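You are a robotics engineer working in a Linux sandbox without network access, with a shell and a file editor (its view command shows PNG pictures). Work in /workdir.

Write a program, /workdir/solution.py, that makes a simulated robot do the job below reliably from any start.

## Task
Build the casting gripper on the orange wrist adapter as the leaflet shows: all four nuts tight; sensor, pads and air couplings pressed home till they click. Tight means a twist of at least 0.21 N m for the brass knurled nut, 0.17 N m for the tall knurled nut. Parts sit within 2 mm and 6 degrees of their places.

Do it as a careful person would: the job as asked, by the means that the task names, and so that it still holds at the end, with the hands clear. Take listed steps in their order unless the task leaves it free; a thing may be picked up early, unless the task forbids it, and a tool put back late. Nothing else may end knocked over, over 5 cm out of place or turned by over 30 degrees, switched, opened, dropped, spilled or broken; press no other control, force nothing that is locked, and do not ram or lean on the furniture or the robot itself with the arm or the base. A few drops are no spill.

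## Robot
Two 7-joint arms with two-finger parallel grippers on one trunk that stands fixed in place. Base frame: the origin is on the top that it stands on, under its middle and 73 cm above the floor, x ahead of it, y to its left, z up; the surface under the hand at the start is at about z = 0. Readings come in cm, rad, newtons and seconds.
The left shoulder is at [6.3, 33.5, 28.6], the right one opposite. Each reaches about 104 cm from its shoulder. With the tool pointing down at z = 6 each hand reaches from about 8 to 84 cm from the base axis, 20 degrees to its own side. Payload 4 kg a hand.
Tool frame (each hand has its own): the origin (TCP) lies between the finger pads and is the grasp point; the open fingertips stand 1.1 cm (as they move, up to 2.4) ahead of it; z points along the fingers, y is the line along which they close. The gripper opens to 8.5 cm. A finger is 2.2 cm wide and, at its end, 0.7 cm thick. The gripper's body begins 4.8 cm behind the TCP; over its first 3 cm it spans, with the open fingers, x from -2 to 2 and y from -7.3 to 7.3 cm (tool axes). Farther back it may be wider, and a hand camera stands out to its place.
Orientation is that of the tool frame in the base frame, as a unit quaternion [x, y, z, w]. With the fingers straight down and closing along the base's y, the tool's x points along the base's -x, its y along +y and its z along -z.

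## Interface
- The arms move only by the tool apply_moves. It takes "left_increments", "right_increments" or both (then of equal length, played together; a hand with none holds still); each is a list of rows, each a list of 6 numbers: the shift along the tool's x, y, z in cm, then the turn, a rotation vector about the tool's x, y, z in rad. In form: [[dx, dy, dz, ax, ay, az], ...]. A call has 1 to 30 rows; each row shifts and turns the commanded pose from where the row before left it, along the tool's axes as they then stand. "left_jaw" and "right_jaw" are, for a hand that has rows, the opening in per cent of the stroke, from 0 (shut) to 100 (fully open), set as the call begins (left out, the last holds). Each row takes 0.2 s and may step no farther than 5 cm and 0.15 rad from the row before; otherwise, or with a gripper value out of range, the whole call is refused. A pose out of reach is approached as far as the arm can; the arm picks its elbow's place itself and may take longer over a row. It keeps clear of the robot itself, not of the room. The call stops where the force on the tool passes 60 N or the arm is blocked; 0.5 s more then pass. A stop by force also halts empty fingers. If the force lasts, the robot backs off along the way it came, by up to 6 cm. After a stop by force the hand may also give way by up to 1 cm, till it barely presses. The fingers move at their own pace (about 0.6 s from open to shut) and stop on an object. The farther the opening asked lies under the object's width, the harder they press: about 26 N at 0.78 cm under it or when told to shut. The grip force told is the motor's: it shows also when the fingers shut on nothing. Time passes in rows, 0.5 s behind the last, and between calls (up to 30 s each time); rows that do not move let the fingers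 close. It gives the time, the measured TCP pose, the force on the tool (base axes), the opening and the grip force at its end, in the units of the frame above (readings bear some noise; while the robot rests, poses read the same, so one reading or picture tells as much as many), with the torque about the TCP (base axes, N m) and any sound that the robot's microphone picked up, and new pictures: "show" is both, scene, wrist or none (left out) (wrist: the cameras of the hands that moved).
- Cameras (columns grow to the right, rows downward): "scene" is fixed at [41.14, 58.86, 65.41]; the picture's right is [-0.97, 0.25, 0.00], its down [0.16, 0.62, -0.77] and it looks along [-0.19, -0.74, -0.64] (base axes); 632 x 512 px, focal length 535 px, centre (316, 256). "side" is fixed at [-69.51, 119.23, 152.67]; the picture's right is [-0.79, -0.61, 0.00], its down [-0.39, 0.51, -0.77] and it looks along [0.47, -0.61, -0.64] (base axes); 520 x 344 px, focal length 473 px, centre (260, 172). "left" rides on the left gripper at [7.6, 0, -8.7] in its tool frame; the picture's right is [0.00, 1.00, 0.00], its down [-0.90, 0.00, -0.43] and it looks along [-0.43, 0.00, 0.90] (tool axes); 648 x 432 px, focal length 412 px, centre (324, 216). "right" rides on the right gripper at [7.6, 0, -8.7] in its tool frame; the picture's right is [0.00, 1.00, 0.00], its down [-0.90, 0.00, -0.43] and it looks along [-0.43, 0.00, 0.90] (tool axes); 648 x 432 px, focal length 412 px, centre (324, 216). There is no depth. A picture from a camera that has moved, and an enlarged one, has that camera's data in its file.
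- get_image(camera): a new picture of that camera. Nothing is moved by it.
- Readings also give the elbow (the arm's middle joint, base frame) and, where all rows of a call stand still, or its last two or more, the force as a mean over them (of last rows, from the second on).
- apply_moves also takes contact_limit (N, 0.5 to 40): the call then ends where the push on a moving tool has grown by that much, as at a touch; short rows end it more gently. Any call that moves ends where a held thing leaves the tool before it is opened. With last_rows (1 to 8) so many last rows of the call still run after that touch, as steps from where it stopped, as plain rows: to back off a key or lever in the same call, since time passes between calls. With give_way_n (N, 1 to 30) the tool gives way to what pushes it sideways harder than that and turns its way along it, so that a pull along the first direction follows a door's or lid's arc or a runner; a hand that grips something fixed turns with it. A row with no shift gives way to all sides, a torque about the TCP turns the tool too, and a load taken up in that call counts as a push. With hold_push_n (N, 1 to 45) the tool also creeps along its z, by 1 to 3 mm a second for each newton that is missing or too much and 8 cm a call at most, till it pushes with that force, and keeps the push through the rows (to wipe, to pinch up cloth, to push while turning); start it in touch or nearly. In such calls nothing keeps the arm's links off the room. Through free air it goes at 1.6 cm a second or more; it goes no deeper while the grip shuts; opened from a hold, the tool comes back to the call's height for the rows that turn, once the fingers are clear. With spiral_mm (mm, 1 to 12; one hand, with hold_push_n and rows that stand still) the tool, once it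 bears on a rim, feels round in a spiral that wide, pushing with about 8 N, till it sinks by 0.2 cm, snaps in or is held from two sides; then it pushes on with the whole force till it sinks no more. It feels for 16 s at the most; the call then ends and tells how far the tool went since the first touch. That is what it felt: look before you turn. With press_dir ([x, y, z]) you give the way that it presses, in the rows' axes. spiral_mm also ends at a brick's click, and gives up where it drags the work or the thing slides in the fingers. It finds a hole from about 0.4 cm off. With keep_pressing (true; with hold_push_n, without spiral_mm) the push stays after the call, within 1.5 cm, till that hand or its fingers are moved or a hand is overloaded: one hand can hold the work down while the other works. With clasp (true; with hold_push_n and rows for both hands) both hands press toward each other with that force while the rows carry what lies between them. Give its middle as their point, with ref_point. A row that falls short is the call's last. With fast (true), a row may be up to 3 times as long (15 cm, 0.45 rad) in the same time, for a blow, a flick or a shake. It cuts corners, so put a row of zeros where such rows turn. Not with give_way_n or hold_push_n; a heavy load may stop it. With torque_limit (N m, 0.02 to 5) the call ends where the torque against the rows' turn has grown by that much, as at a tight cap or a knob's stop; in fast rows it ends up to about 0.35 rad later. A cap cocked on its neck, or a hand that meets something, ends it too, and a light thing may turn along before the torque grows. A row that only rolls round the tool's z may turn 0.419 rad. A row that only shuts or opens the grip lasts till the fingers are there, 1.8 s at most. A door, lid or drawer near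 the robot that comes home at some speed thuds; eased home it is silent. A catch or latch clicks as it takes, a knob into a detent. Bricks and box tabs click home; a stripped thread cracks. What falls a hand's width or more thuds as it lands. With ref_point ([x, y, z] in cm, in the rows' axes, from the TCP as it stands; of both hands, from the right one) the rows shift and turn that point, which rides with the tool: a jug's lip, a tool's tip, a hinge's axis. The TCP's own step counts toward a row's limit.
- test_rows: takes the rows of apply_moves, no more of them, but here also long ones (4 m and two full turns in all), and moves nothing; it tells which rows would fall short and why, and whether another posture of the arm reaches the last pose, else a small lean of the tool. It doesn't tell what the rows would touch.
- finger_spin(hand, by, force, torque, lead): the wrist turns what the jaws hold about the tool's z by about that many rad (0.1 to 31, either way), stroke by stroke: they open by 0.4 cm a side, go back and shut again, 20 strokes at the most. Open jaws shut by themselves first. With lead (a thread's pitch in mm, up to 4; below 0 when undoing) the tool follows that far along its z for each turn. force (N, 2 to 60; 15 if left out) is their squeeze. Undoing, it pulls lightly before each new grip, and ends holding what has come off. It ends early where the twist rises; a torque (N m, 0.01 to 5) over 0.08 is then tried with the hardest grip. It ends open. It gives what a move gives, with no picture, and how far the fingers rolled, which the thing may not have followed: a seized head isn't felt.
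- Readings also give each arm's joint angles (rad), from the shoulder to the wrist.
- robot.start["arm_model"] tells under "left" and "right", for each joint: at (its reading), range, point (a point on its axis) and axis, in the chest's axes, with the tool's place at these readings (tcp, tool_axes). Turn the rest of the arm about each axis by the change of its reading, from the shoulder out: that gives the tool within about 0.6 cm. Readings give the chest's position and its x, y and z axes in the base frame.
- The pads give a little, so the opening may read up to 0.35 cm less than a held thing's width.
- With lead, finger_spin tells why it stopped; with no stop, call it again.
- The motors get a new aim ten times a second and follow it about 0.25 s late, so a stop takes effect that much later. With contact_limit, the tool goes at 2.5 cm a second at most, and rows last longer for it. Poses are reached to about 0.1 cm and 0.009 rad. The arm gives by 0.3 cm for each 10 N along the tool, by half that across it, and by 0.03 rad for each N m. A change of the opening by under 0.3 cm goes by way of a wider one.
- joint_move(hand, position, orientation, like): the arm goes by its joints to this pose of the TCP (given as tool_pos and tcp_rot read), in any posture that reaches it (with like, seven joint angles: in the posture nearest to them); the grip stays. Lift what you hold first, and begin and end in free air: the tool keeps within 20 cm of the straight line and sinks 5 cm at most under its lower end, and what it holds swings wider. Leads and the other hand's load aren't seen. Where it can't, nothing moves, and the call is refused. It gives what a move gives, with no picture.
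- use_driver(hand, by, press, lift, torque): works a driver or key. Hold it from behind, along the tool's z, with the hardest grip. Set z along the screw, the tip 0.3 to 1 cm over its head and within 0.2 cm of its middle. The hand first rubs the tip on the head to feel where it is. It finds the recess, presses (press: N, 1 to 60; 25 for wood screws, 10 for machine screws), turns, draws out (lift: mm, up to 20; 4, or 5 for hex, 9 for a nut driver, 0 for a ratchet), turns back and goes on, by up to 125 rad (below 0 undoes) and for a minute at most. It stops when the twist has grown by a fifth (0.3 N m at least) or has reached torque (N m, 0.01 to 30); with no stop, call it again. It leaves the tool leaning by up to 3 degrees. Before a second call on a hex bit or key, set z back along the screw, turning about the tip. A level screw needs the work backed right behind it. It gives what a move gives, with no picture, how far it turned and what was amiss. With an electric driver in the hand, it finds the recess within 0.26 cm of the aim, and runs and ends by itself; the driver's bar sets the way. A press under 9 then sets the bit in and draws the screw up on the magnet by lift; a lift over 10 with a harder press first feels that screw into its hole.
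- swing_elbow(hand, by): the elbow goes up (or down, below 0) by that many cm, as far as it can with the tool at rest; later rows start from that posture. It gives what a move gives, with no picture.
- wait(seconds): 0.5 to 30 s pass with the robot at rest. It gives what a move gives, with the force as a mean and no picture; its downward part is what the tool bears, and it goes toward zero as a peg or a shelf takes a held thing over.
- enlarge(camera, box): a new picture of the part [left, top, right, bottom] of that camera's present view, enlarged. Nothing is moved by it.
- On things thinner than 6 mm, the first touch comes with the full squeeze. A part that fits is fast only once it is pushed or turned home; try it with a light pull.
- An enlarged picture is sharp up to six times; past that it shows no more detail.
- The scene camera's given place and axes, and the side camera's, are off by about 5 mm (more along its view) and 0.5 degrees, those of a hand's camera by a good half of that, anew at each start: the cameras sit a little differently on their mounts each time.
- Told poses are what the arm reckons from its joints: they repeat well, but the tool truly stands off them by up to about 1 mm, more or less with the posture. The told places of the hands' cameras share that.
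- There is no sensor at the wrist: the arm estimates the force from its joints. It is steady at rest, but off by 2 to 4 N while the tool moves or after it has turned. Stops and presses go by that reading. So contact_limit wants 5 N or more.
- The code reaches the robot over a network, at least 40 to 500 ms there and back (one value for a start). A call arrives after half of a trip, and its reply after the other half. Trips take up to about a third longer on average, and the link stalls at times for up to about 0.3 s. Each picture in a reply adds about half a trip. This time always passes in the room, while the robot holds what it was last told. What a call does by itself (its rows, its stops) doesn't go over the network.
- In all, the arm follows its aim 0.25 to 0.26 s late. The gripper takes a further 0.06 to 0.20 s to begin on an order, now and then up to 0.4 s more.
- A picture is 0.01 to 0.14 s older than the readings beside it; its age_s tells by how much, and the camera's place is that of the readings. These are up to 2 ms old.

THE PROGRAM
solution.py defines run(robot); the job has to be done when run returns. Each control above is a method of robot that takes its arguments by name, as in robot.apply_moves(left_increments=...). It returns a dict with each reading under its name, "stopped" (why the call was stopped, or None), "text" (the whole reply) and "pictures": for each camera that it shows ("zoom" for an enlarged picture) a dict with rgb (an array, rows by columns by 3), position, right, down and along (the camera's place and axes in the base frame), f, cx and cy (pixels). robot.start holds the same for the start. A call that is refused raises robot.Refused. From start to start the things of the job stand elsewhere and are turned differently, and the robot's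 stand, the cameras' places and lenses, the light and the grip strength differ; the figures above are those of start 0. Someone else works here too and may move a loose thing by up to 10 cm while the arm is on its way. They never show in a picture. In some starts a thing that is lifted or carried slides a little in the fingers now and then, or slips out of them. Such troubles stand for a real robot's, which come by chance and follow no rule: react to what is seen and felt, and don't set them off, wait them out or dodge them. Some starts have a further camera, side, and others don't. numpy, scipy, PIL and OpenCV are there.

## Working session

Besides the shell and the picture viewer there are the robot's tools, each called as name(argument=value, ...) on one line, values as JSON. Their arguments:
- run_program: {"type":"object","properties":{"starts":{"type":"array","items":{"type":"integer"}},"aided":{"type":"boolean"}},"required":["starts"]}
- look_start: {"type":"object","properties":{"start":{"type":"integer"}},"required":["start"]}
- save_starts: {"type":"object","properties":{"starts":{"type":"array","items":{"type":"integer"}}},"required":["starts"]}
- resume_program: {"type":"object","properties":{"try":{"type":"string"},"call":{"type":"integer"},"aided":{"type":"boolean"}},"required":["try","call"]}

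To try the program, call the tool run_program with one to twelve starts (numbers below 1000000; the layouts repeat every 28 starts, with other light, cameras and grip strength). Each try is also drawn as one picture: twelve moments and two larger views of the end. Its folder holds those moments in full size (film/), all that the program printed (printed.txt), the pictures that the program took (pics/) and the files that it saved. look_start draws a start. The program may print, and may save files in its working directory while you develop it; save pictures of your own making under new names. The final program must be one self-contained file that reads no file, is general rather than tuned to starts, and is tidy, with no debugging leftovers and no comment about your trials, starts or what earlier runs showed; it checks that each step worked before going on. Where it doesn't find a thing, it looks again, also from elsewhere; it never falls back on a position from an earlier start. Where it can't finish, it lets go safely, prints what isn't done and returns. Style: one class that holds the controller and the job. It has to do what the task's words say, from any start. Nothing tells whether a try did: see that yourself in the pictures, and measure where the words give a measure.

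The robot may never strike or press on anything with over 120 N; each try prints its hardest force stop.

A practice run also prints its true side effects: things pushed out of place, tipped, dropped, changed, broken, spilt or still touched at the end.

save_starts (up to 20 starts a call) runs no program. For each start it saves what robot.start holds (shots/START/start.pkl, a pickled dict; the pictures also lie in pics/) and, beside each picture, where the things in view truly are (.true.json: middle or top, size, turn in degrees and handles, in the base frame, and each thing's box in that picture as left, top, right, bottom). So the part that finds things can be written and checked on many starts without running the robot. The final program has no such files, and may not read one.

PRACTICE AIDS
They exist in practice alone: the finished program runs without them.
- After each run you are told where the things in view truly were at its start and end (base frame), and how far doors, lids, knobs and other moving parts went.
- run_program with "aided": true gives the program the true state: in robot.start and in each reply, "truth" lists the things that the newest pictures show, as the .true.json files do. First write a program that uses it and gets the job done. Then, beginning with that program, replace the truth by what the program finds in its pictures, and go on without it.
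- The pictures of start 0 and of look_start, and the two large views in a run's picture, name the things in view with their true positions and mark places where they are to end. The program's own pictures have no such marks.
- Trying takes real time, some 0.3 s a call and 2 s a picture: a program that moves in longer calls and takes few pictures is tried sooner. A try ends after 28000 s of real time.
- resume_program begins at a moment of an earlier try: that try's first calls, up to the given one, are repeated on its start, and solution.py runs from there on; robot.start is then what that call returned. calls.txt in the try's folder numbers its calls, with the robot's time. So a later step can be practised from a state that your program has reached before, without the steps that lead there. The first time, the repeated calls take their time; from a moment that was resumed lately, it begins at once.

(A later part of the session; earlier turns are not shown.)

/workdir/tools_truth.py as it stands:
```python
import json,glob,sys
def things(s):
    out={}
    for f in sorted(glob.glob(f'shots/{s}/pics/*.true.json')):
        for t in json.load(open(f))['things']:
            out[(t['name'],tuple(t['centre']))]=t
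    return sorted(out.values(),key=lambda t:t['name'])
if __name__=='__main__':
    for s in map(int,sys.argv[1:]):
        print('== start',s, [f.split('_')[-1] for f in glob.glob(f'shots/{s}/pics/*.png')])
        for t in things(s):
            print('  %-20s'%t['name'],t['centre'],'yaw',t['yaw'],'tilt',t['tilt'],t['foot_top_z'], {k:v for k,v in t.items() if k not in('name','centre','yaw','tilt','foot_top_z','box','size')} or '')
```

View /workdir/pics/sheet1.png

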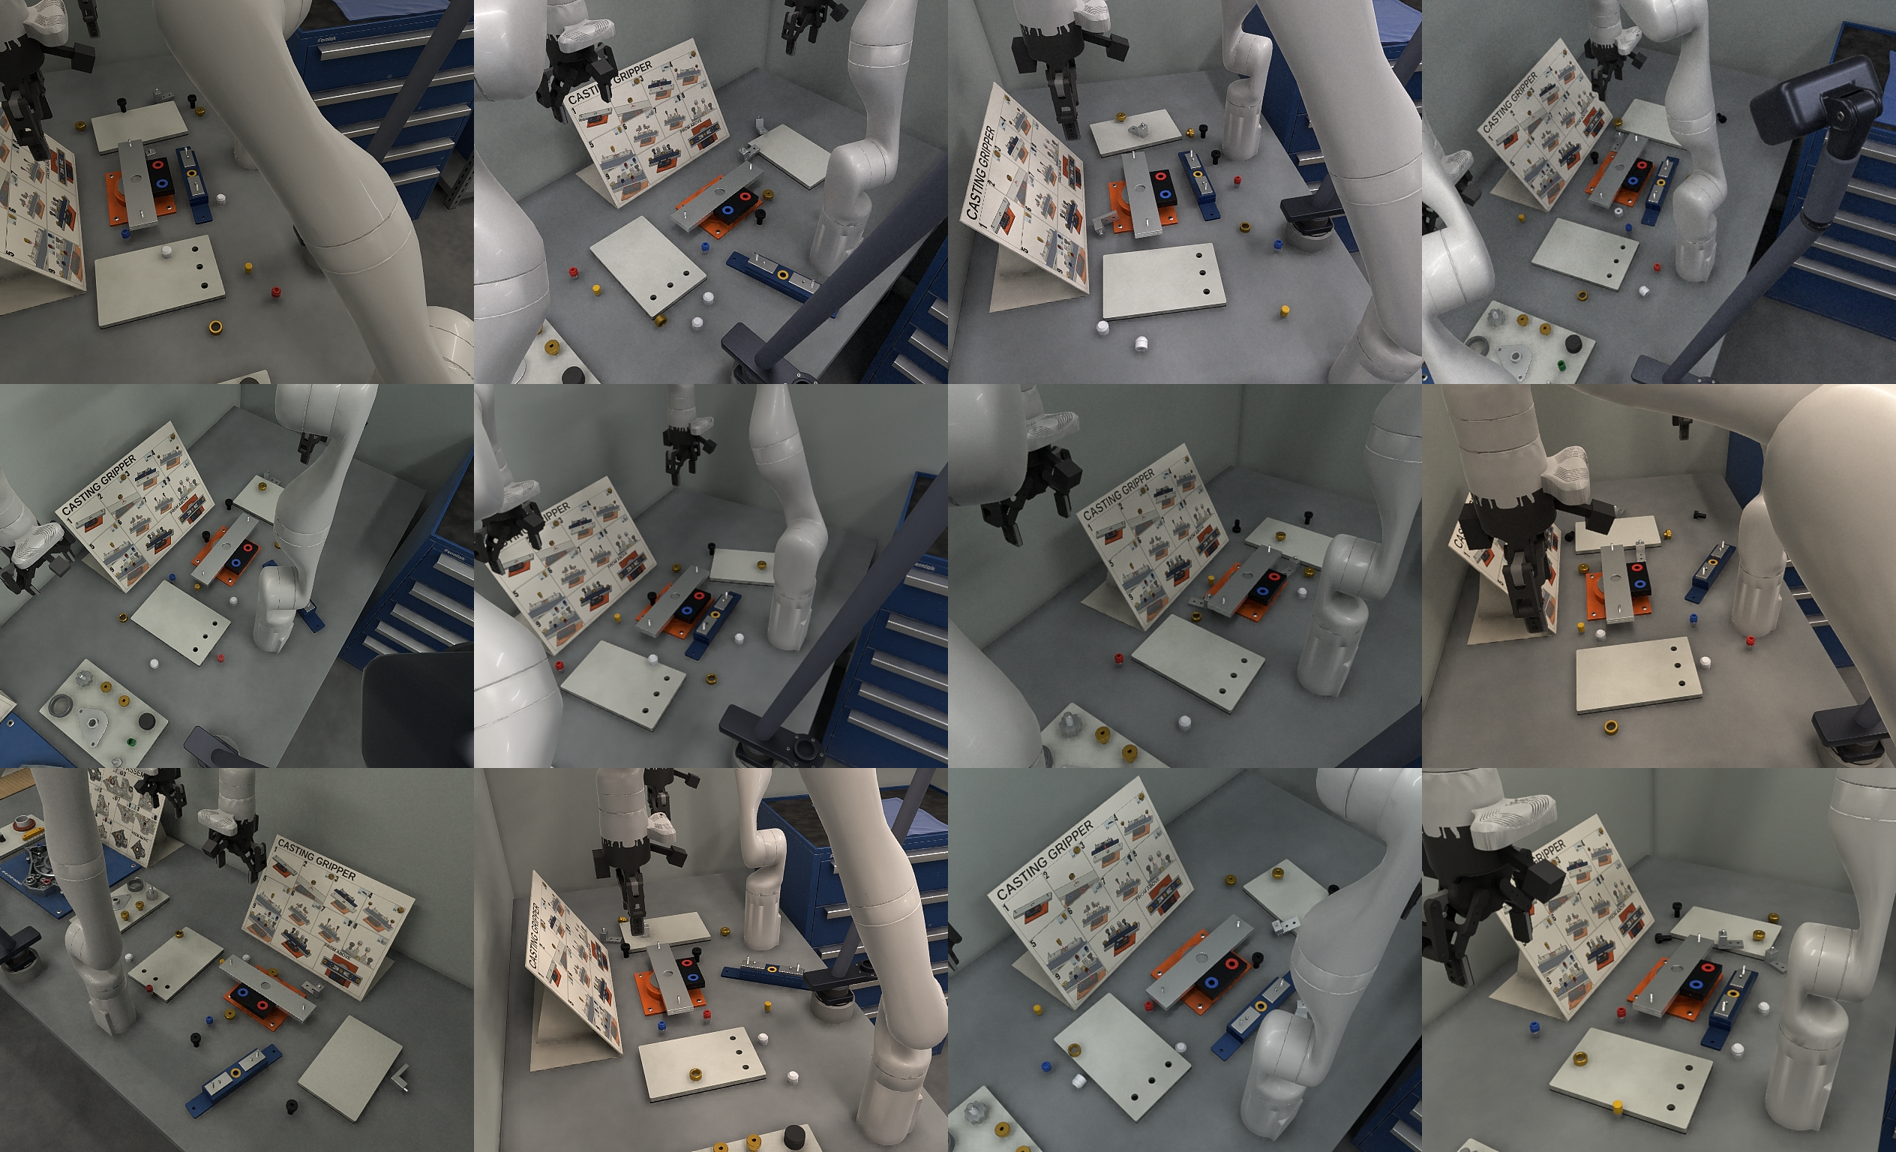

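```bash
cd /workdir; mkdir -p dev; cat > dev/base.py <<'E'
import numpy as np, math, pickle
from scipy.spatial.transform import Rotation as Rot
from PIL import Image

def down(yaw=0.0, pitch=0.0):
    R0=np.array([[-1,0,0],[0,1,0],[0,0,-1.]])
    return Rot.from_euler('z',yaw).as_matrix()@Rot.from_euler('y',-pitch).as_matrix()@R0

class B:
    def __init__(s,robot):
        s.r=robot; s.last=robot.start; s.cmd={}
        for h in('left','right'): s.sync(h)
    def pose(s,h): return np.array(s.last[h+'_tool_pos']),Rot.from_quat(s.last[h+'_tcp_rot']).as_matrix()
    def sync(s,h): s.cmd[h]=s.pose(h)
    def rows(s,p0,R0,p1,R1,step=4.0,turn=0.13):
        rv=Rot.from_matrix(R0.T@R1).as_rotvec()
        n=max(1,math.ceil(np.linalg.norm(p1-p0)/step),math.ceil(np.linalg.norm(rv)/turn))
        out=[];R=R0
        for i in range(n):
            out.append([*(R.T@(p1-p0)/n),*(rv/n)]); R=R@Rot.from_rotvec(rv/n).as_matrix()
        return [[float(v) for v in r] for r in out]
    def go(s,h,p,R=None,jaw=None,step=4.0,turn=0.13,**k):
        p0,R0=s.pose(h); R=R0 if R is None else R
        rows=s.rows(p0,R0,np.array(p,float),R,step,turn)
        for i in range(0,len(rows),30):
            a={h+'_increments':rows[i:i+30]}
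            if jaw is not None:a[h+'_jaw']=jaw
            s.last=s.r.apply_moves(**a,**k)
            if s.last['stopped']: print('stopped',s.last['stopped']); break
        return s.last
E
cat dev/base.py > solution.py; cat >> solution.py <<'E'
def run(robot):
    b=B(robot)
    def save(n,pic):
        Image.fromarray(pic['rgb']).save(n+'.png'); pickle.dump(pic,open(n+'.pkl','wb'))
    r=b.go('left',[36,-7,33],down(0.08,0.45))
    print(r['text'])
    r=robot.get_image(camera='left'); print(r.keys(), r['text']); save('leaf',r['pictures']['left'])
    for i,(x,y) in enumerate([(x,y) for y in(40,220) for x in (30,230,420)]):
        r=robot.enlarge(camera='left',box=[x,y,x+220,y+200]); save(f'leaf{i}',r['pictures']['zoom'])
    print(r['text']); print({k:(v if k!='rgb' else v.shape) for k,v in r['pictures']['zoom'].items()})
    r=b.go('left',[38,-16,22],down(0,-0.44))
    print(r['text'])
    r=robot.get_image(camera='left'); save('top',r['pictures']['left'])
    r=robot.enlarge(camera='left',box=[162,108,486,324]); save('topz',r['pictures']['zoom'])
    print({k:(v if k!='rgb' else v.shape) for k,v in r['pictures']['zoom'].items()})
    r=robot.enlarge(camera='left',box=[0,0,648,432]); save('topf',r['pictures']['zoom'])
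    print({k:(v if k!='rgb' else v.shape) for k,v in r['pictures']['zoom'].items()})
    r=robot.enlarge(camera='left',box=[300,200,340,240]); save('tops',r['pictures']['zoom'])
    print({k:(v if k!='rgb' else v.shape) for k,v in r['pictures']['zoom'].items()})
E
```

```text
(no output)
```

run_program(starts=[0], aided=true)

```text
start 0: the program ran to its end; ended at 13 s after 13 calls; force stops 0; side effects: none; picture: runs/003_start0/film.png
truly, at the start (base frame, cm): centring ring middle [36.3, 21.7, 0.6], turned -144.0 degrees; gripper body middle [23.5, -16.5, 3.2], turned -92.0 degrees; gripper finger middle [21.2, -55.4, 2.2], turned -14.0 degrees; gripper finger middle [41.9, -24.7, 3.0], turned -44.0 degrees; part sensor middle [10.6, -25.0, 1.4], turned 65.0 degrees; blue air coupling middle [18.0, -13.0, 1.7], turned -71.0 degrees; red air coupling middle [31.3, 18.0, 1.7], turned -124.0 degrees; brass knurled nut middle [25.8, -39.3, 2.5], turned -38.0 degrees; brass knurled nut middle [11.6, -42.2, 1.3], turned -86.0 degrees; tall knurled nut middle [35.6, -47.6, 3.4], turned -14.0 degrees; tall knurled nut middle [30.1, -46.7, 3.4], turned -158.0 degrees; nylon finger pad middle [28.4, 5.2, 2.6], turned 135.0 degrees; nylon finger pad middle [23.8, 5.7, 2.6], turned 160.0 degrees; leaflet middle [60.3, -5.3, 13.3], turned -85.0 degrees; parts board middle [26.2, -41.4, 0.8], turned -84.0 degrees; parts board middle [30.4, 6.7, 0.8], turned -90.0 degrees
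truly, at the end (base frame, cm): centring ring middle [36.3, 21.7, 0.6], turned -144.0 degrees; gripper body middle [23.5, -16.5, 3.2], turned -92.0 degrees; gripper finger middle [21.2, -55.4, 2.2], turned -14.0 degrees; gripper finger middle [41.9, -24.7, 3.0], turned -44.0 degrees; part sensor middle [10.6, -25.0, 1.4], turned 65.0 degrees; blue air coupling middle [18.0, -13.0, 1.7], turned -71.0 degrees; red air coupling middle [31.3, 18.0, 1.7], turned -124.0 degrees; brass knurled nut middle [25.8, -39.3, 2.5], turned -38.0 degrees; brass knurled nut middle [11.6, -42.2, 1.3], turned -86.0 degrees; tall knurled nut middle [35.6, -47.6, 3.4], turned -14.0 degrees; tall knurled nut middle [30.1, -46.7, 3.4], turned -158.0 degrees; nylon finger pad middle [28.4, 5.2, 2.6], turned 135.0 degrees; nylon finger pad middle [23.8, 5.7, 2.6], turned 160.0 degrees; leaflet middle [60.3, -5.3, 13.3], turned -85.0 degrees; parts board middle [30.4, 6.7, 0.8], turned -90.0 degrees; parts board middle [26.2, -41.4, 0.8], turned -84.0 degrees
0.15, 0.37, -0.1]
left_grip_width: 8.52
left_grip_force: 0.1
left_joint angles: [1.068, 0.34, -0.166, 1.473, 0.518, 1.246, 1.693]
left_elbow: [13.19, 21.01, 68.3]
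right_tool_pos: [47.3, -39.31, 31.02]
right_tcp_rot: [-0.001, 1.0, 0.0, 0.001]
right_ft_force: [0.3, 0.1, 0.1]
right_torque: [0.0, 0.01, 0.01]
right_grip_width: 8.52
right_grip_force: 0.0
right_joint angles: [0.66, 0.433, 1.22, 1.562, -0.41, 1.431, -2.553]
right_elbow: [21.0, -22.6, 66.5]
left joints allow a turn about the tool's z of: [1.396, -5.585]
chest position: [0.01, -0.01, 28.58]
chest axes: [[1.0, 0.0, 0.0], [0.0, 1.0, 0.0], [0.0, 0.0, 1.0]]
dict_keys(['stopped', 'text', 'taken', 'truth', 'pictures']) taken
2.16 times; it has an f, cx and cy of its own
{'position': array([25.21, -7.89, 37.43]), 'right': array([-0.076 ,  0.9972, -0.001 ]), 'down': array([0.6258, 0.0484, 0.7786]), 'along': array([ 0.7764,  0.0586, -0.6276]), 'f': 889.9, 'cx': -51.8, 'cy': -8.6, 'age_s': 0.031, 'rgb': (432, 648, 3)}
t: 9.6
left_tool_pos: [38.11, -16.03, 21.96]
left_tcp_rot: [-0.001, 0.976, -0.001, -0.218]
left_ft_force: [-1.1, 0.0, -1.9]
left_torque: [0.17, 0.06, -0.06]
left_grip_width: 8.52
left_grip_force: 0.0
left_joint angles: [0.728, 1.021, -0.361, 0.614, -0.054, 1.796, 2.171]
left_elbow: [33.1, 9.7, 50.78]
right_tool_pos: [47.3, -39.31, 31.03]
right_tcp_rot: [-0.001, 1.0, 0.0, 0.002]
right_ft_force: [0.3, -0.6, -0.1]
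right_torque: [0.12, 0.03, 0.06]
right_grip_width: 8.52
right_grip_force: 0.0
right_joint angles: [0.66, 0.433, 1.22, 1.564, -0.41, 1.429, -2.553]
right_elbow: [21.0, -22.6, 66.5]
left joints allow a turn about the tool's z of: [1.047, -5.585]
chest position: [0.01, -0.01, 28.58]
chest axes: [[1.0, 0.0, 0.0], [0.0, 1.0, 0.0], [0.0, 0.0, 1.0]]
{'position': array([ 34.79, -16.08,  33.  ]), 'right': array([-0.0034,  1.    , -0.0013]), 'down': array([1.    , 0.0034, 0.0055]), 'along': array([ 0.0055, -0.0012, -1.    ]), 'f': 824.0, 'cx': 324.0, 'cy': 216.0, 'age_s': 0.023, 'rgb': (432, 648, 3)}
{'position': array([ 34.79, -16.08,  32.99]), 'right': array([-0.0034,  1.    , -0.0011]), 'down': array([1.    , 0.0034, 0.0054]), 'along': array([ 0.0054, -0.0011, -1.    ]), 'f': 412.0, 'cx': 324.0, 'cy': 216.0, 'age_s': 0.039, 'rgb': (432, 648, 3)}
{'position': array([ 34.79, -16.08,  32.99]), 'right': array([-0.0034,  1.    , -0.0011]), 'down': array([1.    , 0.0034, 0.0054]), 'along': array([ 0.0054, -0.0011, -1.    ]), 'f': 4449.5, 'cx': 367.2, 'cy': 172.8, 'age_s': 0.035, 'rgb': (432, 648, 3)}
```

```bash
cd /workdir; ls -R runs/003_start0 | head -80; cat runs/003_start0/calls.txt | cut -c1-200; head -30 runs/003_start0/printed.txt
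```

```text
runs/003_start0:
calls.txt
film
film.png
leaf.pkl
leaf.png
leaf0.pkl
leaf0.png
leaf1.pkl
leaf1.png
leaf2.pkl
leaf2.png
leaf3.pkl
leaf3.png
leaf4.pkl
leaf4.png
leaf5.pkl
leaf5.png
pics
printed.txt
solution.py
top.pkl
top.png
topf.pkl
topf.png
tops.pkl
tops.png
topz.pkl
topz.png

runs/003_start0/film:
00_0s.png
01_0s.png
02_5s.png
03_5s.png
04_5s.png
05_5s.png
06_11s.png
07_11s.png
08_11s.png
09_11s.png
10_13s.png
11_13s.png

runs/003_start0/pics:
000_left.json
000_left.png
000_right.json
000_right.png
000_scene.json
000_scene.png
000_side.json
000_side.png
002_left.json
002_left.png
003_zoom.json
003_zoom.png
004_zoom.json
004_zoom.png
005_zoom.json
005_zoom.png
006_zoom.json
006_zoom.png
008_zoom.json
008_zoom.png
009_zoom.json
009_zoom.png
011_left.json
011_left.png
012_zoom.json
012_zoom.png
014_zoom.json
014_zoom.png
015_zoom.json
015_zoom.png
1 1.8 s apply_moves
2 2.2 s get_image
3 2.9 s enlarge
4 3.7 s enlarge
5 4.4 s enlarge
6 5.2 s enlarge
7 6.0 s enlarge
8 6.7 s enlarge
9 9.6 s apply_moves
10 10.0 s get_image
11 10.7 s enlarge
12 11.5 s enlarge
13 12.3 s enlarge
t: 1.8
left_tool_pos: [35.95, -7.01, 33.01]
left_tcp_rot: [-0.037, 0.974, 0.008, 0.223]
left_ft_force: [1.1, 0.3, 1.7]
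left_torque: [-0.15, 0.37, -0.1]
left_grip_width: 8.52
left_grip_force: 0.1
left_joint angles: [1.068, 0.34, -0.166, 1.473, 0.518, 1.246, 1.693]
left_elbow: [13.19, 21.01, 68.3]
right_tool_pos: [47.3, -39.31, 31.02]
right_tcp_rot: [-0.001, 1.0, 0.0, 0.001]
right_ft_force: [0.3, 0.1, 0.1]
right_torque: [0.0, 0.01, 0.01]
right_grip_width: 8.52
right_grip_force: 0.0
right_joint angles: [0.66, 0.433, 1.22, 1.562, -0.41, 1.431, -2.553]
right_elbow: [21.0, -22.6, 66.5]
left joints allow a turn about the tool's z of: [1.396, -5.585]
chest position: [0.01, -0.01, 28.58]
chest axes: [[1.0, 0.0, 0.0], [0.0, 1.0, 0.0], [0.0, 0.0, 1.0]]
dict_keys(['stopped', 'text', 'taken', 'truth', 'pictures']) taken
2.16 times; it has an f, cx and cy of its own
{'position': array([25.21, -7.89, 37.43]), 'right': array([-0.076 ,  0.9972, -0.001 ]), 'down': array([0.6258, 0.0484, 0.7786]), 'along': array([ 0.7764,  0.0586, -0.6276]), 'f': 889.9, 'cx': -51.8, 'cy': -8.6, 'age_s': 0.031, 'rgb': (432, 648, 3)}
t: 9.6
left_tool_pos: [38.11, -16.03, 21.96]
left_tcp_rot: [-0.001, 0.976, -0.001, -0.218]
left_ft_force: [-1.1, 0.0, -1.9]
left_torque: [0.17, 0.06, -0.06]
left_grip_width: 8.52
left_grip_force: 0.0
```

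View /workdir/runs/003_start0/film.png

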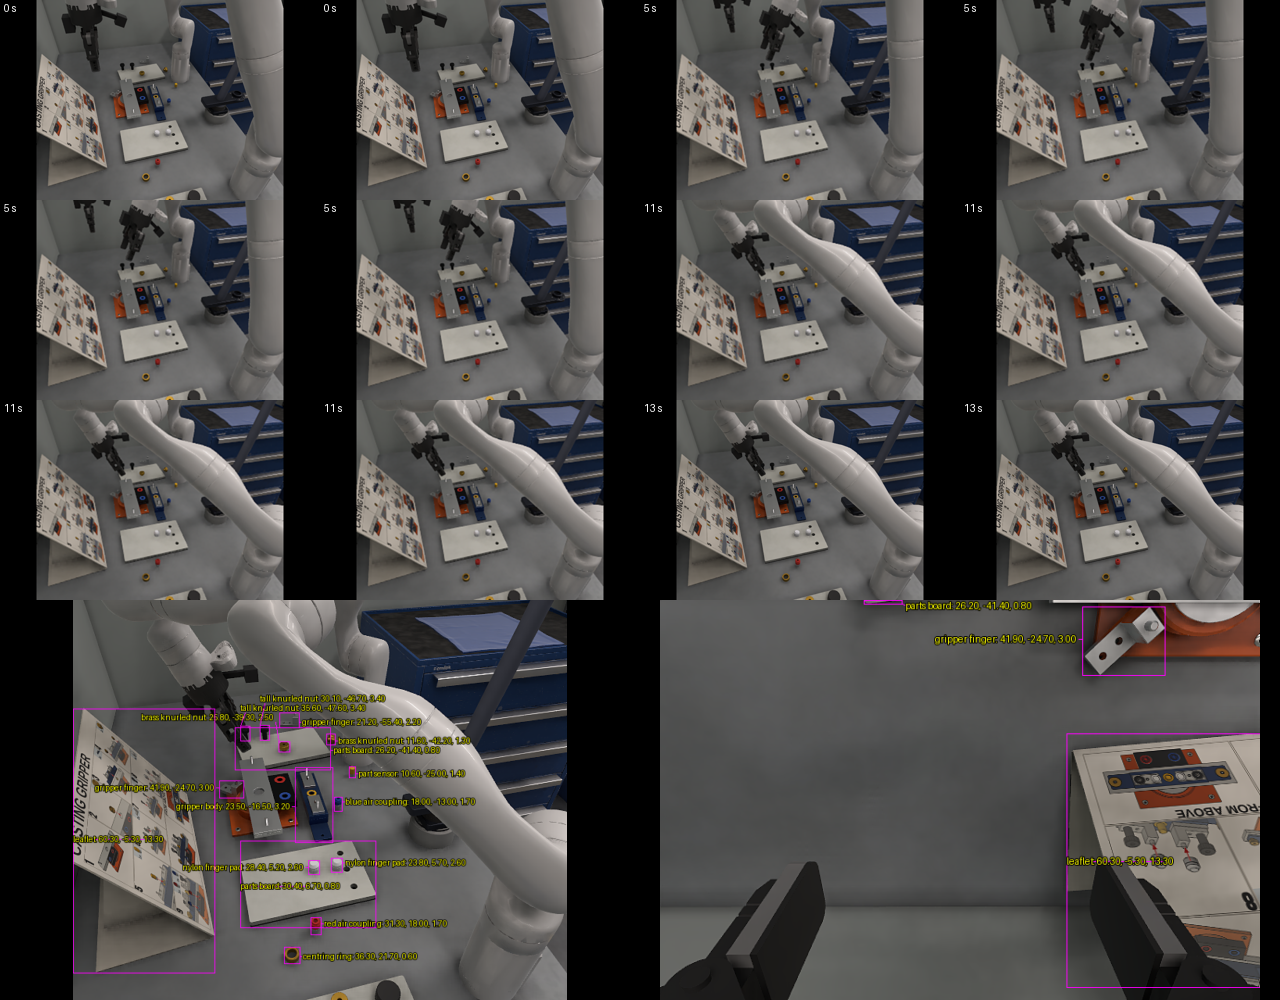

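```bash
cd /workdir/runs/003_start0; python3 -c "
from PIL import Image
W=Image.new('RGB',(648*3,432*2))
for i in range(6):
    W.paste(Image.open(f'leaf{i}.png'),((i%3)*648,(i//3)*432))
W.rotate(180).save('/workdir/pics/leafall.png')
W=Image.new('RGB',(648*2,432*2))
for i,n in enumerate(['leaf','top','topz','topf']):
    W.paste(Image.open(f'{n}.png').rotate(180),((i%2)*648,(i//2)*432))
W.save('/workdir/pics/top4.png')
"
```

```text
(no output)
```

View /workdir/pics/leafall.png

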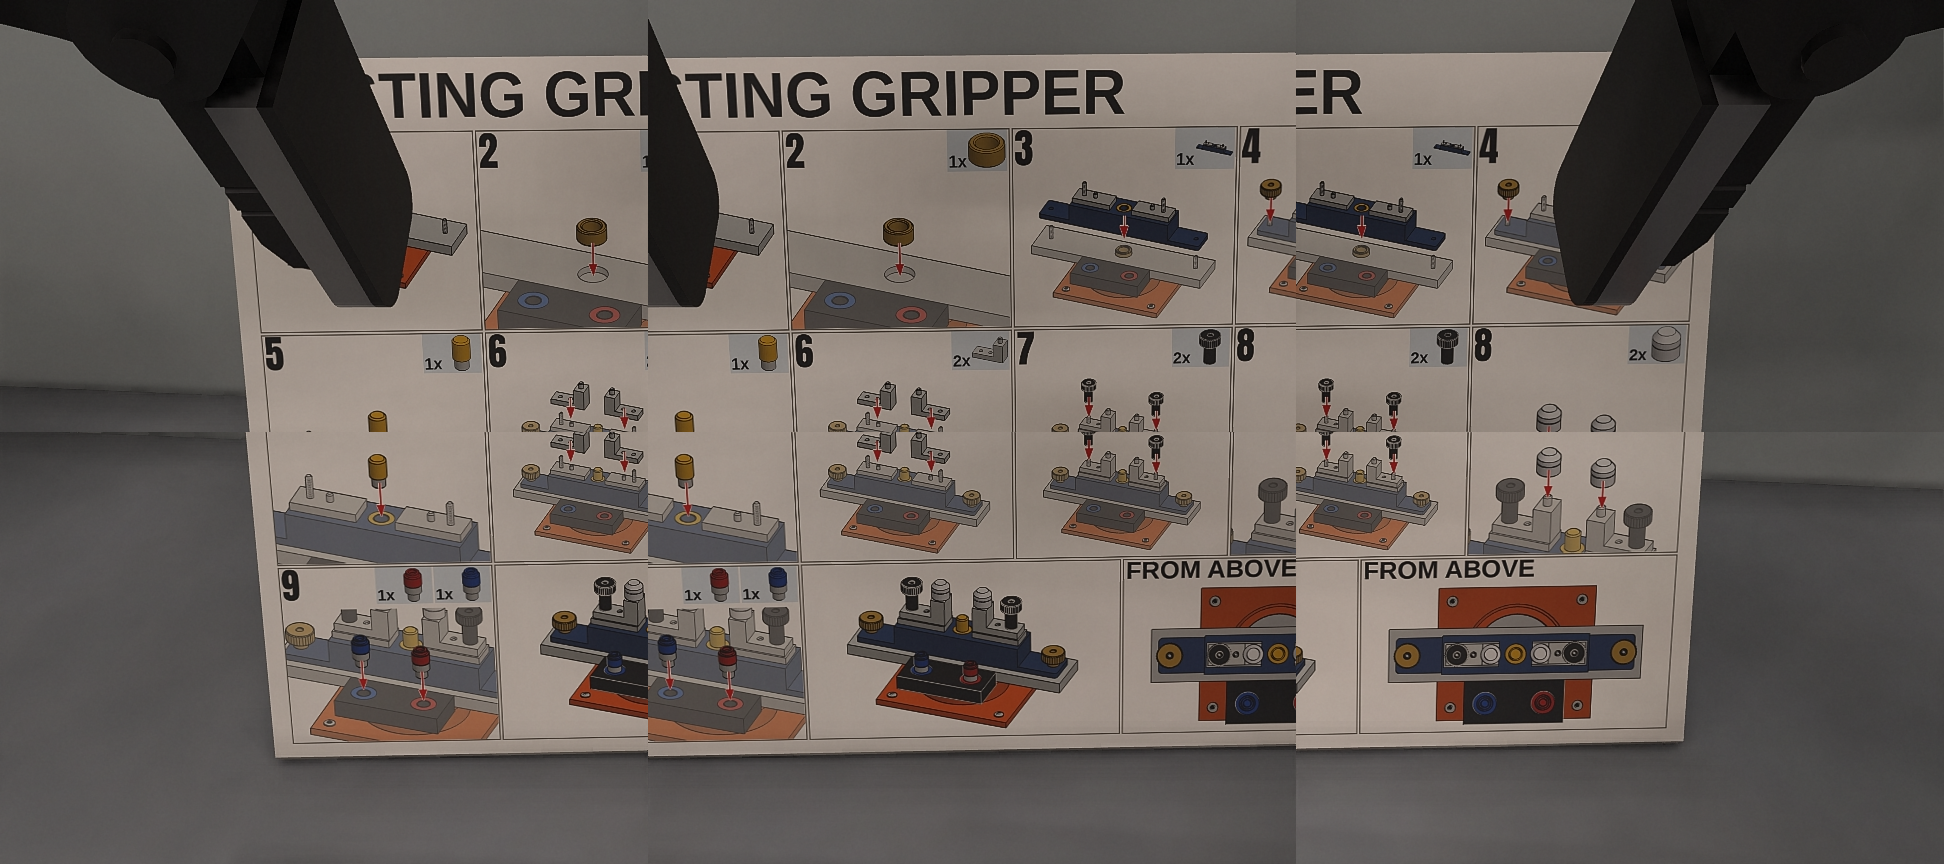

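View /workdir/pics/top4.png

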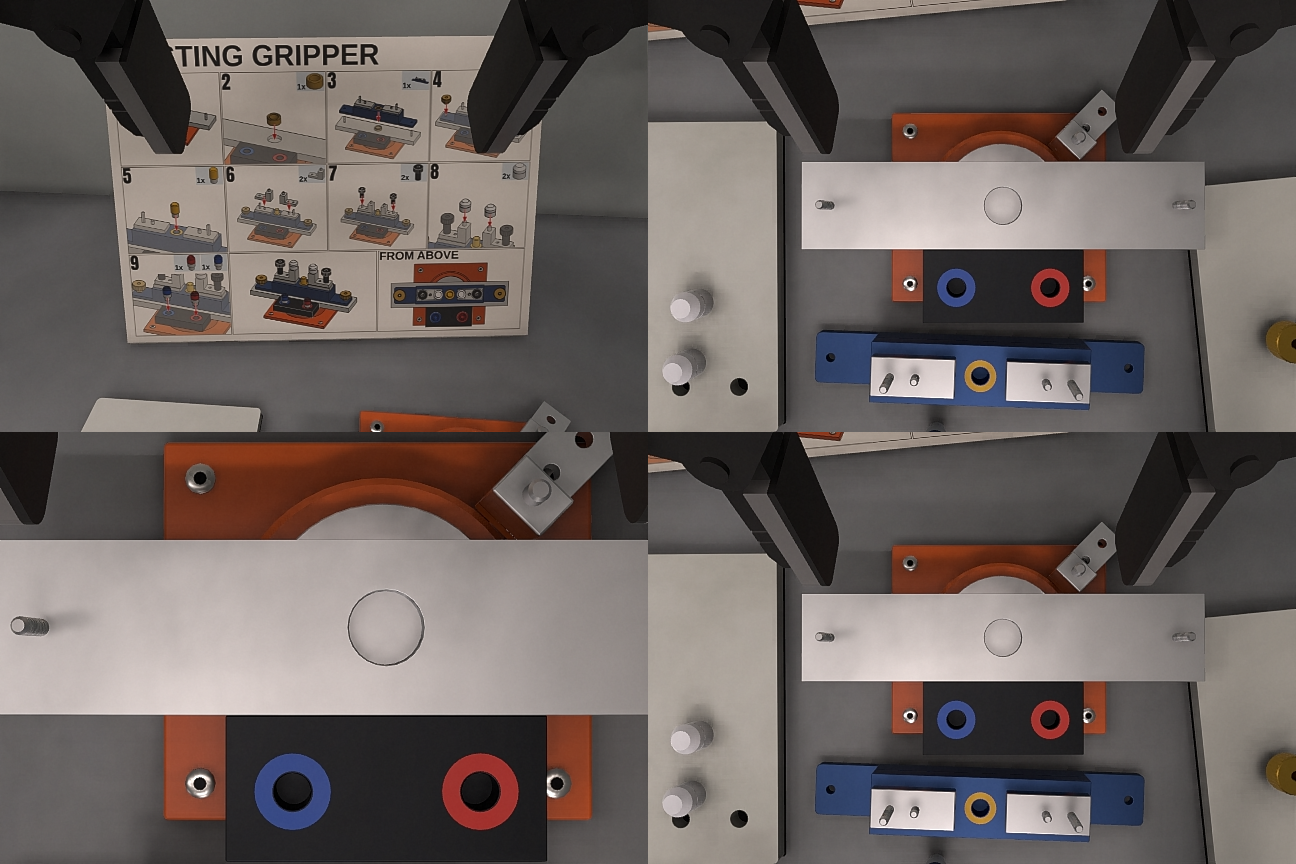

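```bash
cd /workdir
cat >> dev/base.py <<'E'
    def look(s,h,target,az,el,dist):
        """camera looks at target; az = horizontal direction of view, el = angle under horizontal"""
        R=down(az,np.radians(90-el)-0.445)
        along=R@np.array([-0.43,0,0.903])
        cam=np.array(target,float)-along*dist
        return cam-R@np.array([7.6,0,-8.7]),R
    def snap(s,h,name,target=None,zoom=1.0):
        if target is None: pic=s.r.get_image(camera=h)['pictures'][h]
        else:
            p,R=s.pose(h); d=R.T@(np.array(target)-p)-np.array([7.6,0,-8.7])
            z=d@[-0.43,0,0.903]; u=324+412*d[1]/z; v=216+412*(d@[-0.903,0,-0.43])/z
            w,hh=324/zoom,216/zoom
            u=min(max(u,w),648-w); v=min(max(v,hh),432-hh)
            pic=s.r.enlarge(camera=h,box=[int(u-w),int(v-hh),int(u+w),int(v+hh)])['pictures']['zoom']
        s.log.append(dict(name=name,hand=h,pic=pic,last={k:v for k,v in s.last.items() if k not in('pictures','arm_model')}))
        return pic
    log=[]
    def dump(s): pickle.dump(s.log,open('log.pkl','wb'))
E
cat dev/base.py > solution.py; cat >> solution.py <<'E'
def run(robot):
    b=B(robot)
    T={}
    for t in robot.start['truth']['things'] if isinstance(robot.start['truth'],dict) else robot.start['truth']: T.setdefault(t['name'],[]).append(t)
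    b.go('left',[40,25,35])
    h='right'
    A=np.array([31,-16.5,5.])
    # roll about the tool axis, then lean
    for yaw in (0,0.8,1.6,0,-0.8,-1.6,-2.4,-0.8):
        r=b.go(h,A+[0,0,14],down(yaw)); print(yaw,r['right_joint angles'],[l for l in r['text'].split('\n') if 'allow' in l]); b.snap(h,'cal')
    for az,el,d in((0,90,22),(0,45,24),(0.9,45,26),(-0.9,45,26),(0,90,34),(0,30,26)):
        r=b.go(h,*b.look(h,A,az,el,d)); print(r['right_joint angles']); b.snap(h,'cal')
    b.snap(h,'side',A+[3,0,0],1.6)
    b.go(h,[31,-20,25],down())
    for name,i in(('gripper finger',0),('tall knurled nut',0),('brass knurled nut',0),('brass knurled nut',1)):
        c=np.array(T[name][i]['centre'])
        for az,el,d in((-0.8,90,19),(-0.8,60,19),(-0.8,28,24)):
            if c[0]<15 and el<80: continue
            r=b.go(h,*b.look(h,c,az,el,d)); b.snap(h,name,c,3.0 if 'finger' in name else 5.0)
        b.go(h,b.pose(h)[0]*[1,1,0]+[0,0,20])
    b.go(h,[40,-50,30],down())
    h='left'
    for name,i in(('centring ring',0),('red air coupling',0),('nylon finger pad',0),('blue air coupling',0),('part sensor',0)):
        c=np.array(T[name][i]['centre'])
        for az,el,d in((-0.8,90,19),(-0.8,60,19),(-0.8,28,24)):
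            if c[0]<20: az=-1.57
            if name=='blue air coupling' and el<80: continue
            if name=='part sensor' and el<40: el=40
            r=b.go(h,*b.look(h,c,az,el,d)); b.snap(h,name,c,5.0)
        b.go(h,b.pose(h)[0]*[1,1,0]+[0,0,20])
    b.dump()
E
```

```text
(no output)
```

run_program(starts=[0], aided=true)

```text
start 0: the program ran to its end; ended at 124 s after 87 calls; force stops 0; side effects: none; picture: runs/004_start0/film.png
truly, at the start (base frame, cm): centring ring middle [36.3, 21.7, 0.6], turned -144.0 degrees; gripper body middle [23.5, -16.5, 3.2], turned -92.0 degrees; gripper finger middle [21.2, -55.4, 2.2], turned -14.0 degrees; gripper finger middle [41.9, -24.7, 3.0], turned -44.0 degrees; part sensor middle [10.6, -25.0, 1.4], turned 65.0 degrees; blue air coupling middle [18.0, -13.0, 1.7], turned -71.0 degrees; red air coupling middle [31.3, 18.0, 1.7], turned -124.0 degrees; brass knurled nut middle [25.8, -39.3, 2.5], turned -38.0 degrees; brass knurled nut middle [11.6, -42.2, 1.3], turned -86.0 degrees; tall knurled nut middle [35.6, -47.6, 3.4], turned -14.0 degrees; tall knurled nut middle [30.1, -46.7, 3.4], turned -158.0 degrees; nylon finger pad middle [28.4, 5.2, 2.6], turned 135.0 degrees; nylon finger pad middle [23.8, 5.7, 2.6], turned 160.0 degrees; leaflet middle [60.3, -5.3, 13.3], turned -85.0 degrees; parts board middle [26.2, -41.4, 0.8], turned -84.0 degrees; parts board middle [30.4, 6.7, 0.8], turned -90.0 degrees
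truly, at the end (base frame, cm): centring ring middle [36.3, 21.7, 0.6], turned -144.0 degrees; gripper body middle [23.5, -16.5, 3.2], turned -92.0 degrees; gripper finger middle [21.2, -55.4, 2.2], turned -14.0 degrees; gripper finger middle [41.9, -24.7, 3.0], turned -44.0 degrees; part sensor middle [10.6, -25.0, 1.4], turned 65.0 degrees; blue air coupling middle [18.0, -13.0, 1.7], turned -71.0 degrees; red air coupling middle [31.3, 18.0, 1.7], turned -124.0 degrees; brass knurled nut middle [25.8, -39.3, 2.5], turned -38.0 degrees; brass knurled nut middle [11.6, -42.2, 1.3], turned -86.0 degrees; tall knurled nut middle [35.6, -47.6, 3.4], turned -14.0 degrees; tall knurled nut middle [30.1, -46.7, 3.4], turned -158.0 degrees; nylon finger pad middle [28.4, 5.2, 2.6], turned 135.0 degrees; nylon finger pad middle [23.8, 5.7, 2.6], turned 160.0 degrees; parts board middle [26.2, -41.4, 0.8], turned -84.0 degrees; parts board middle [30.4, 6.7, 0.8], turned -90.0 degrees
0 [1.726, 0.674, 1.756, 2.166, -0.71, 1.215, -2.775] ["right joints allow a turn about the tool's z of: [0.873, -6.283]"]
0.8 [1.714, 0.468, 1.562, 2.157, -0.552, 1.058, -2.199] ["right joints allow a turn about the tool's z of: [1.745, -5.934]"]
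1.6 [1.656, 0.298, 1.337, 2.159, -0.363, 0.941, -1.651] ["right joints allow a turn about the tool's z of: [2.443, -5.061]"]
0 [1.716, 0.681, 1.752, 2.155, -0.71, 1.227, -2.773] ["right joints allow a turn about the tool's z of: [0.873, -6.283]"]
-0.8 [1.477, 1.237, 2.185, 2.159, -0.934, 1.848, -3.061] ["right joints allow a turn about the tool's z of: [0.0, -6.283]"]
-1.6 [1.367, 1.384, 2.33, 2.159, -0.935, 2.047, -3.058] ["right joints allow a turn about the tool's z of: [0.0, -6.283]"]
-2.4 [1.363, 1.382, 2.33, 2.161, -0.932, 2.047, -3.061] ["right joints allow a turn about the tool's z of: [0.0, -6.283]"]
-0.8 [1.445, 1.281, 2.224, 2.152, -0.935, 1.909, -3.026] ["right joints allow a turn about the tool's z of: [0.0, -6.283]"]
[1.169, 1.063, 1.546, 1.803, -0.827, 1.808, -2.532]
[2.307, 0.833, 2.108, 2.532, -0.855, 0.918, -2.798]
[2.302, 0.831, 2.105, 2.529, -0.853, 0.92, -2.798]
[2.299, 0.853, 2.079, 2.503, -0.838, 0.939, -2.913]
[1.185, 0.721, 1.442, 1.607, -0.576, 1.88, -2.813]
[2.377, 0.969, 2.283, 2.527, -0.813, 1.068, -2.789]
```

```bash
cd /workdir; ls runs; cat runs/004*/printed.txt
```

```text
003_start0
004_start0
0 [1.726, 0.674, 1.756, 2.166, -0.71, 1.215, -2.775] ["right joints allow a turn about the tool's z of: [0.873, -6.283]"]
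0.8 [1.714, 0.468, 1.562, 2.157, -0.552, 1.058, -2.199] ["right joints allow a turn about the tool's z of: [1.745, -5.934]"]
1.6 [1.656, 0.298, 1.337, 2.159, -0.363, 0.941, -1.651] ["right joints allow a turn about the tool's z of: [2.443, -5.061]"]
0 [1.716, 0.681, 1.752, 2.155, -0.71, 1.227, -2.773] ["right joints allow a turn about the tool's z of: [0.873, -6.283]"]
-0.8 [1.477, 1.237, 2.185, 2.159, -0.934, 1.848, -3.061] ["right joints allow a turn about the tool's z of: [0.0, -6.283]"]
-1.6 [1.367, 1.384, 2.33, 2.159, -0.935, 2.047, -3.058] ["right joints allow a turn about the tool's z of: [0.0, -6.283]"]
-2.4 [1.363, 1.382, 2.33, 2.161, -0.932, 2.047, -3.061] ["right joints allow a turn about the tool's z of: [0.0, -6.283]"]
-0.8 [1.445, 1.281, 2.224, 2.152, -0.935, 1.909, -3.026] ["right joints allow a turn about the tool's z of: [0.0, -6.283]"]
[1.169, 1.063, 1.546, 1.803, -0.827, 1.808, -2.532]
[2.307, 0.833, 2.108, 2.532, -0.855, 0.918, -2.798]
[2.302, 0.831, 2.105, 2.529, -0.853, 0.92, -2.798]
[2.299, 0.853, 2.079, 2.503, -0.838, 0.939, -2.913]
[1.185, 0.721, 1.442, 1.607, -0.576, 1.88, -2.813]
[2.377, 0.969, 2.283, 2.527, -0.813, 1.068, -2.789]
```

```bash
cd /workdir; cat > dev/sheet.py <<'E'
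import pickle,sys,numpy as np,cv2
def sheet(ims,cols,out,scale=1.0,labels=None):
    h,w=int(432*scale),int(648*scale)
    rows=(len(ims)+cols-1)//cols
    W=np.zeros((rows*h,cols*w,3),np.uint8)
    for i,im in enumerate(ims):
        t=cv2.resize(np.ascontiguousarray(im),(w,h),interpolation=cv2.INTER_AREA)
        if labels: cv2.putText(t,str(labels[i]),(4,14),0,0.45,(255,255,0),1)
        W[(i//cols)*h:(i//cols+1)*h,(i%cols)*w:(i%cols+1)*w]=t
    cv2.imwrite(out,W[...,::-1])
E
python3 - <<'E'
import sys; sys.path.insert(0,'dev')
from sheet import *
L=pickle.load(open('runs/004_start0/log.pkl','rb'))
print([(i,l['name']) for i,l in enumerate(L)])
sheet([l['pic']['rgb'] for l in L[15:25]]+[L[14]['pic']['rgb'],L[13]['pic']['rgb']],3,'pics/a.png',0.9,list(range(15,25))+[14,13])
sheet([l['pic']['rgb'] for l in L[25:]],3,'pics/b.png',0.75,list(range(25,len(L))))
E
```

```text
[(0, 'cal'), (1, 'cal'), (2, 'cal'), (3, 'cal'), (4, 'cal'), (5, 'cal'), (6, 'cal'), (7, 'cal'), (8, 'cal'), (9, 'cal'), (10, 'cal'), (11, 'cal'), (12, 'cal'), (13, 'cal'), (14, 'side'), (15, 'gripper finger'), (16, 'gripper finger'), (17, 'gripper finger'), (18, 'tall knurled nut'), (19, 'tall knurled nut'), (20, 'tall knurled nut'), (21, 'brass knurled nut'), (22, 'brass knurled nut'), (23, 'brass knurled nut'), (24, 'brass knurled nut'), (25, 'centring ring'), (26, 'centring ring'), (27, 'centring ring'), (28, 'red air coupling'), (29, 'red air coupling'), (30, 'red air coupling'), (31, 'nylon finger pad'), (32, 'nylon finger pad'), (33, 'nylon finger pad'), (34, 'blue air coupling'), (35, 'part sensor'), (36, 'part sensor'), (37, 'part sensor')]
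```

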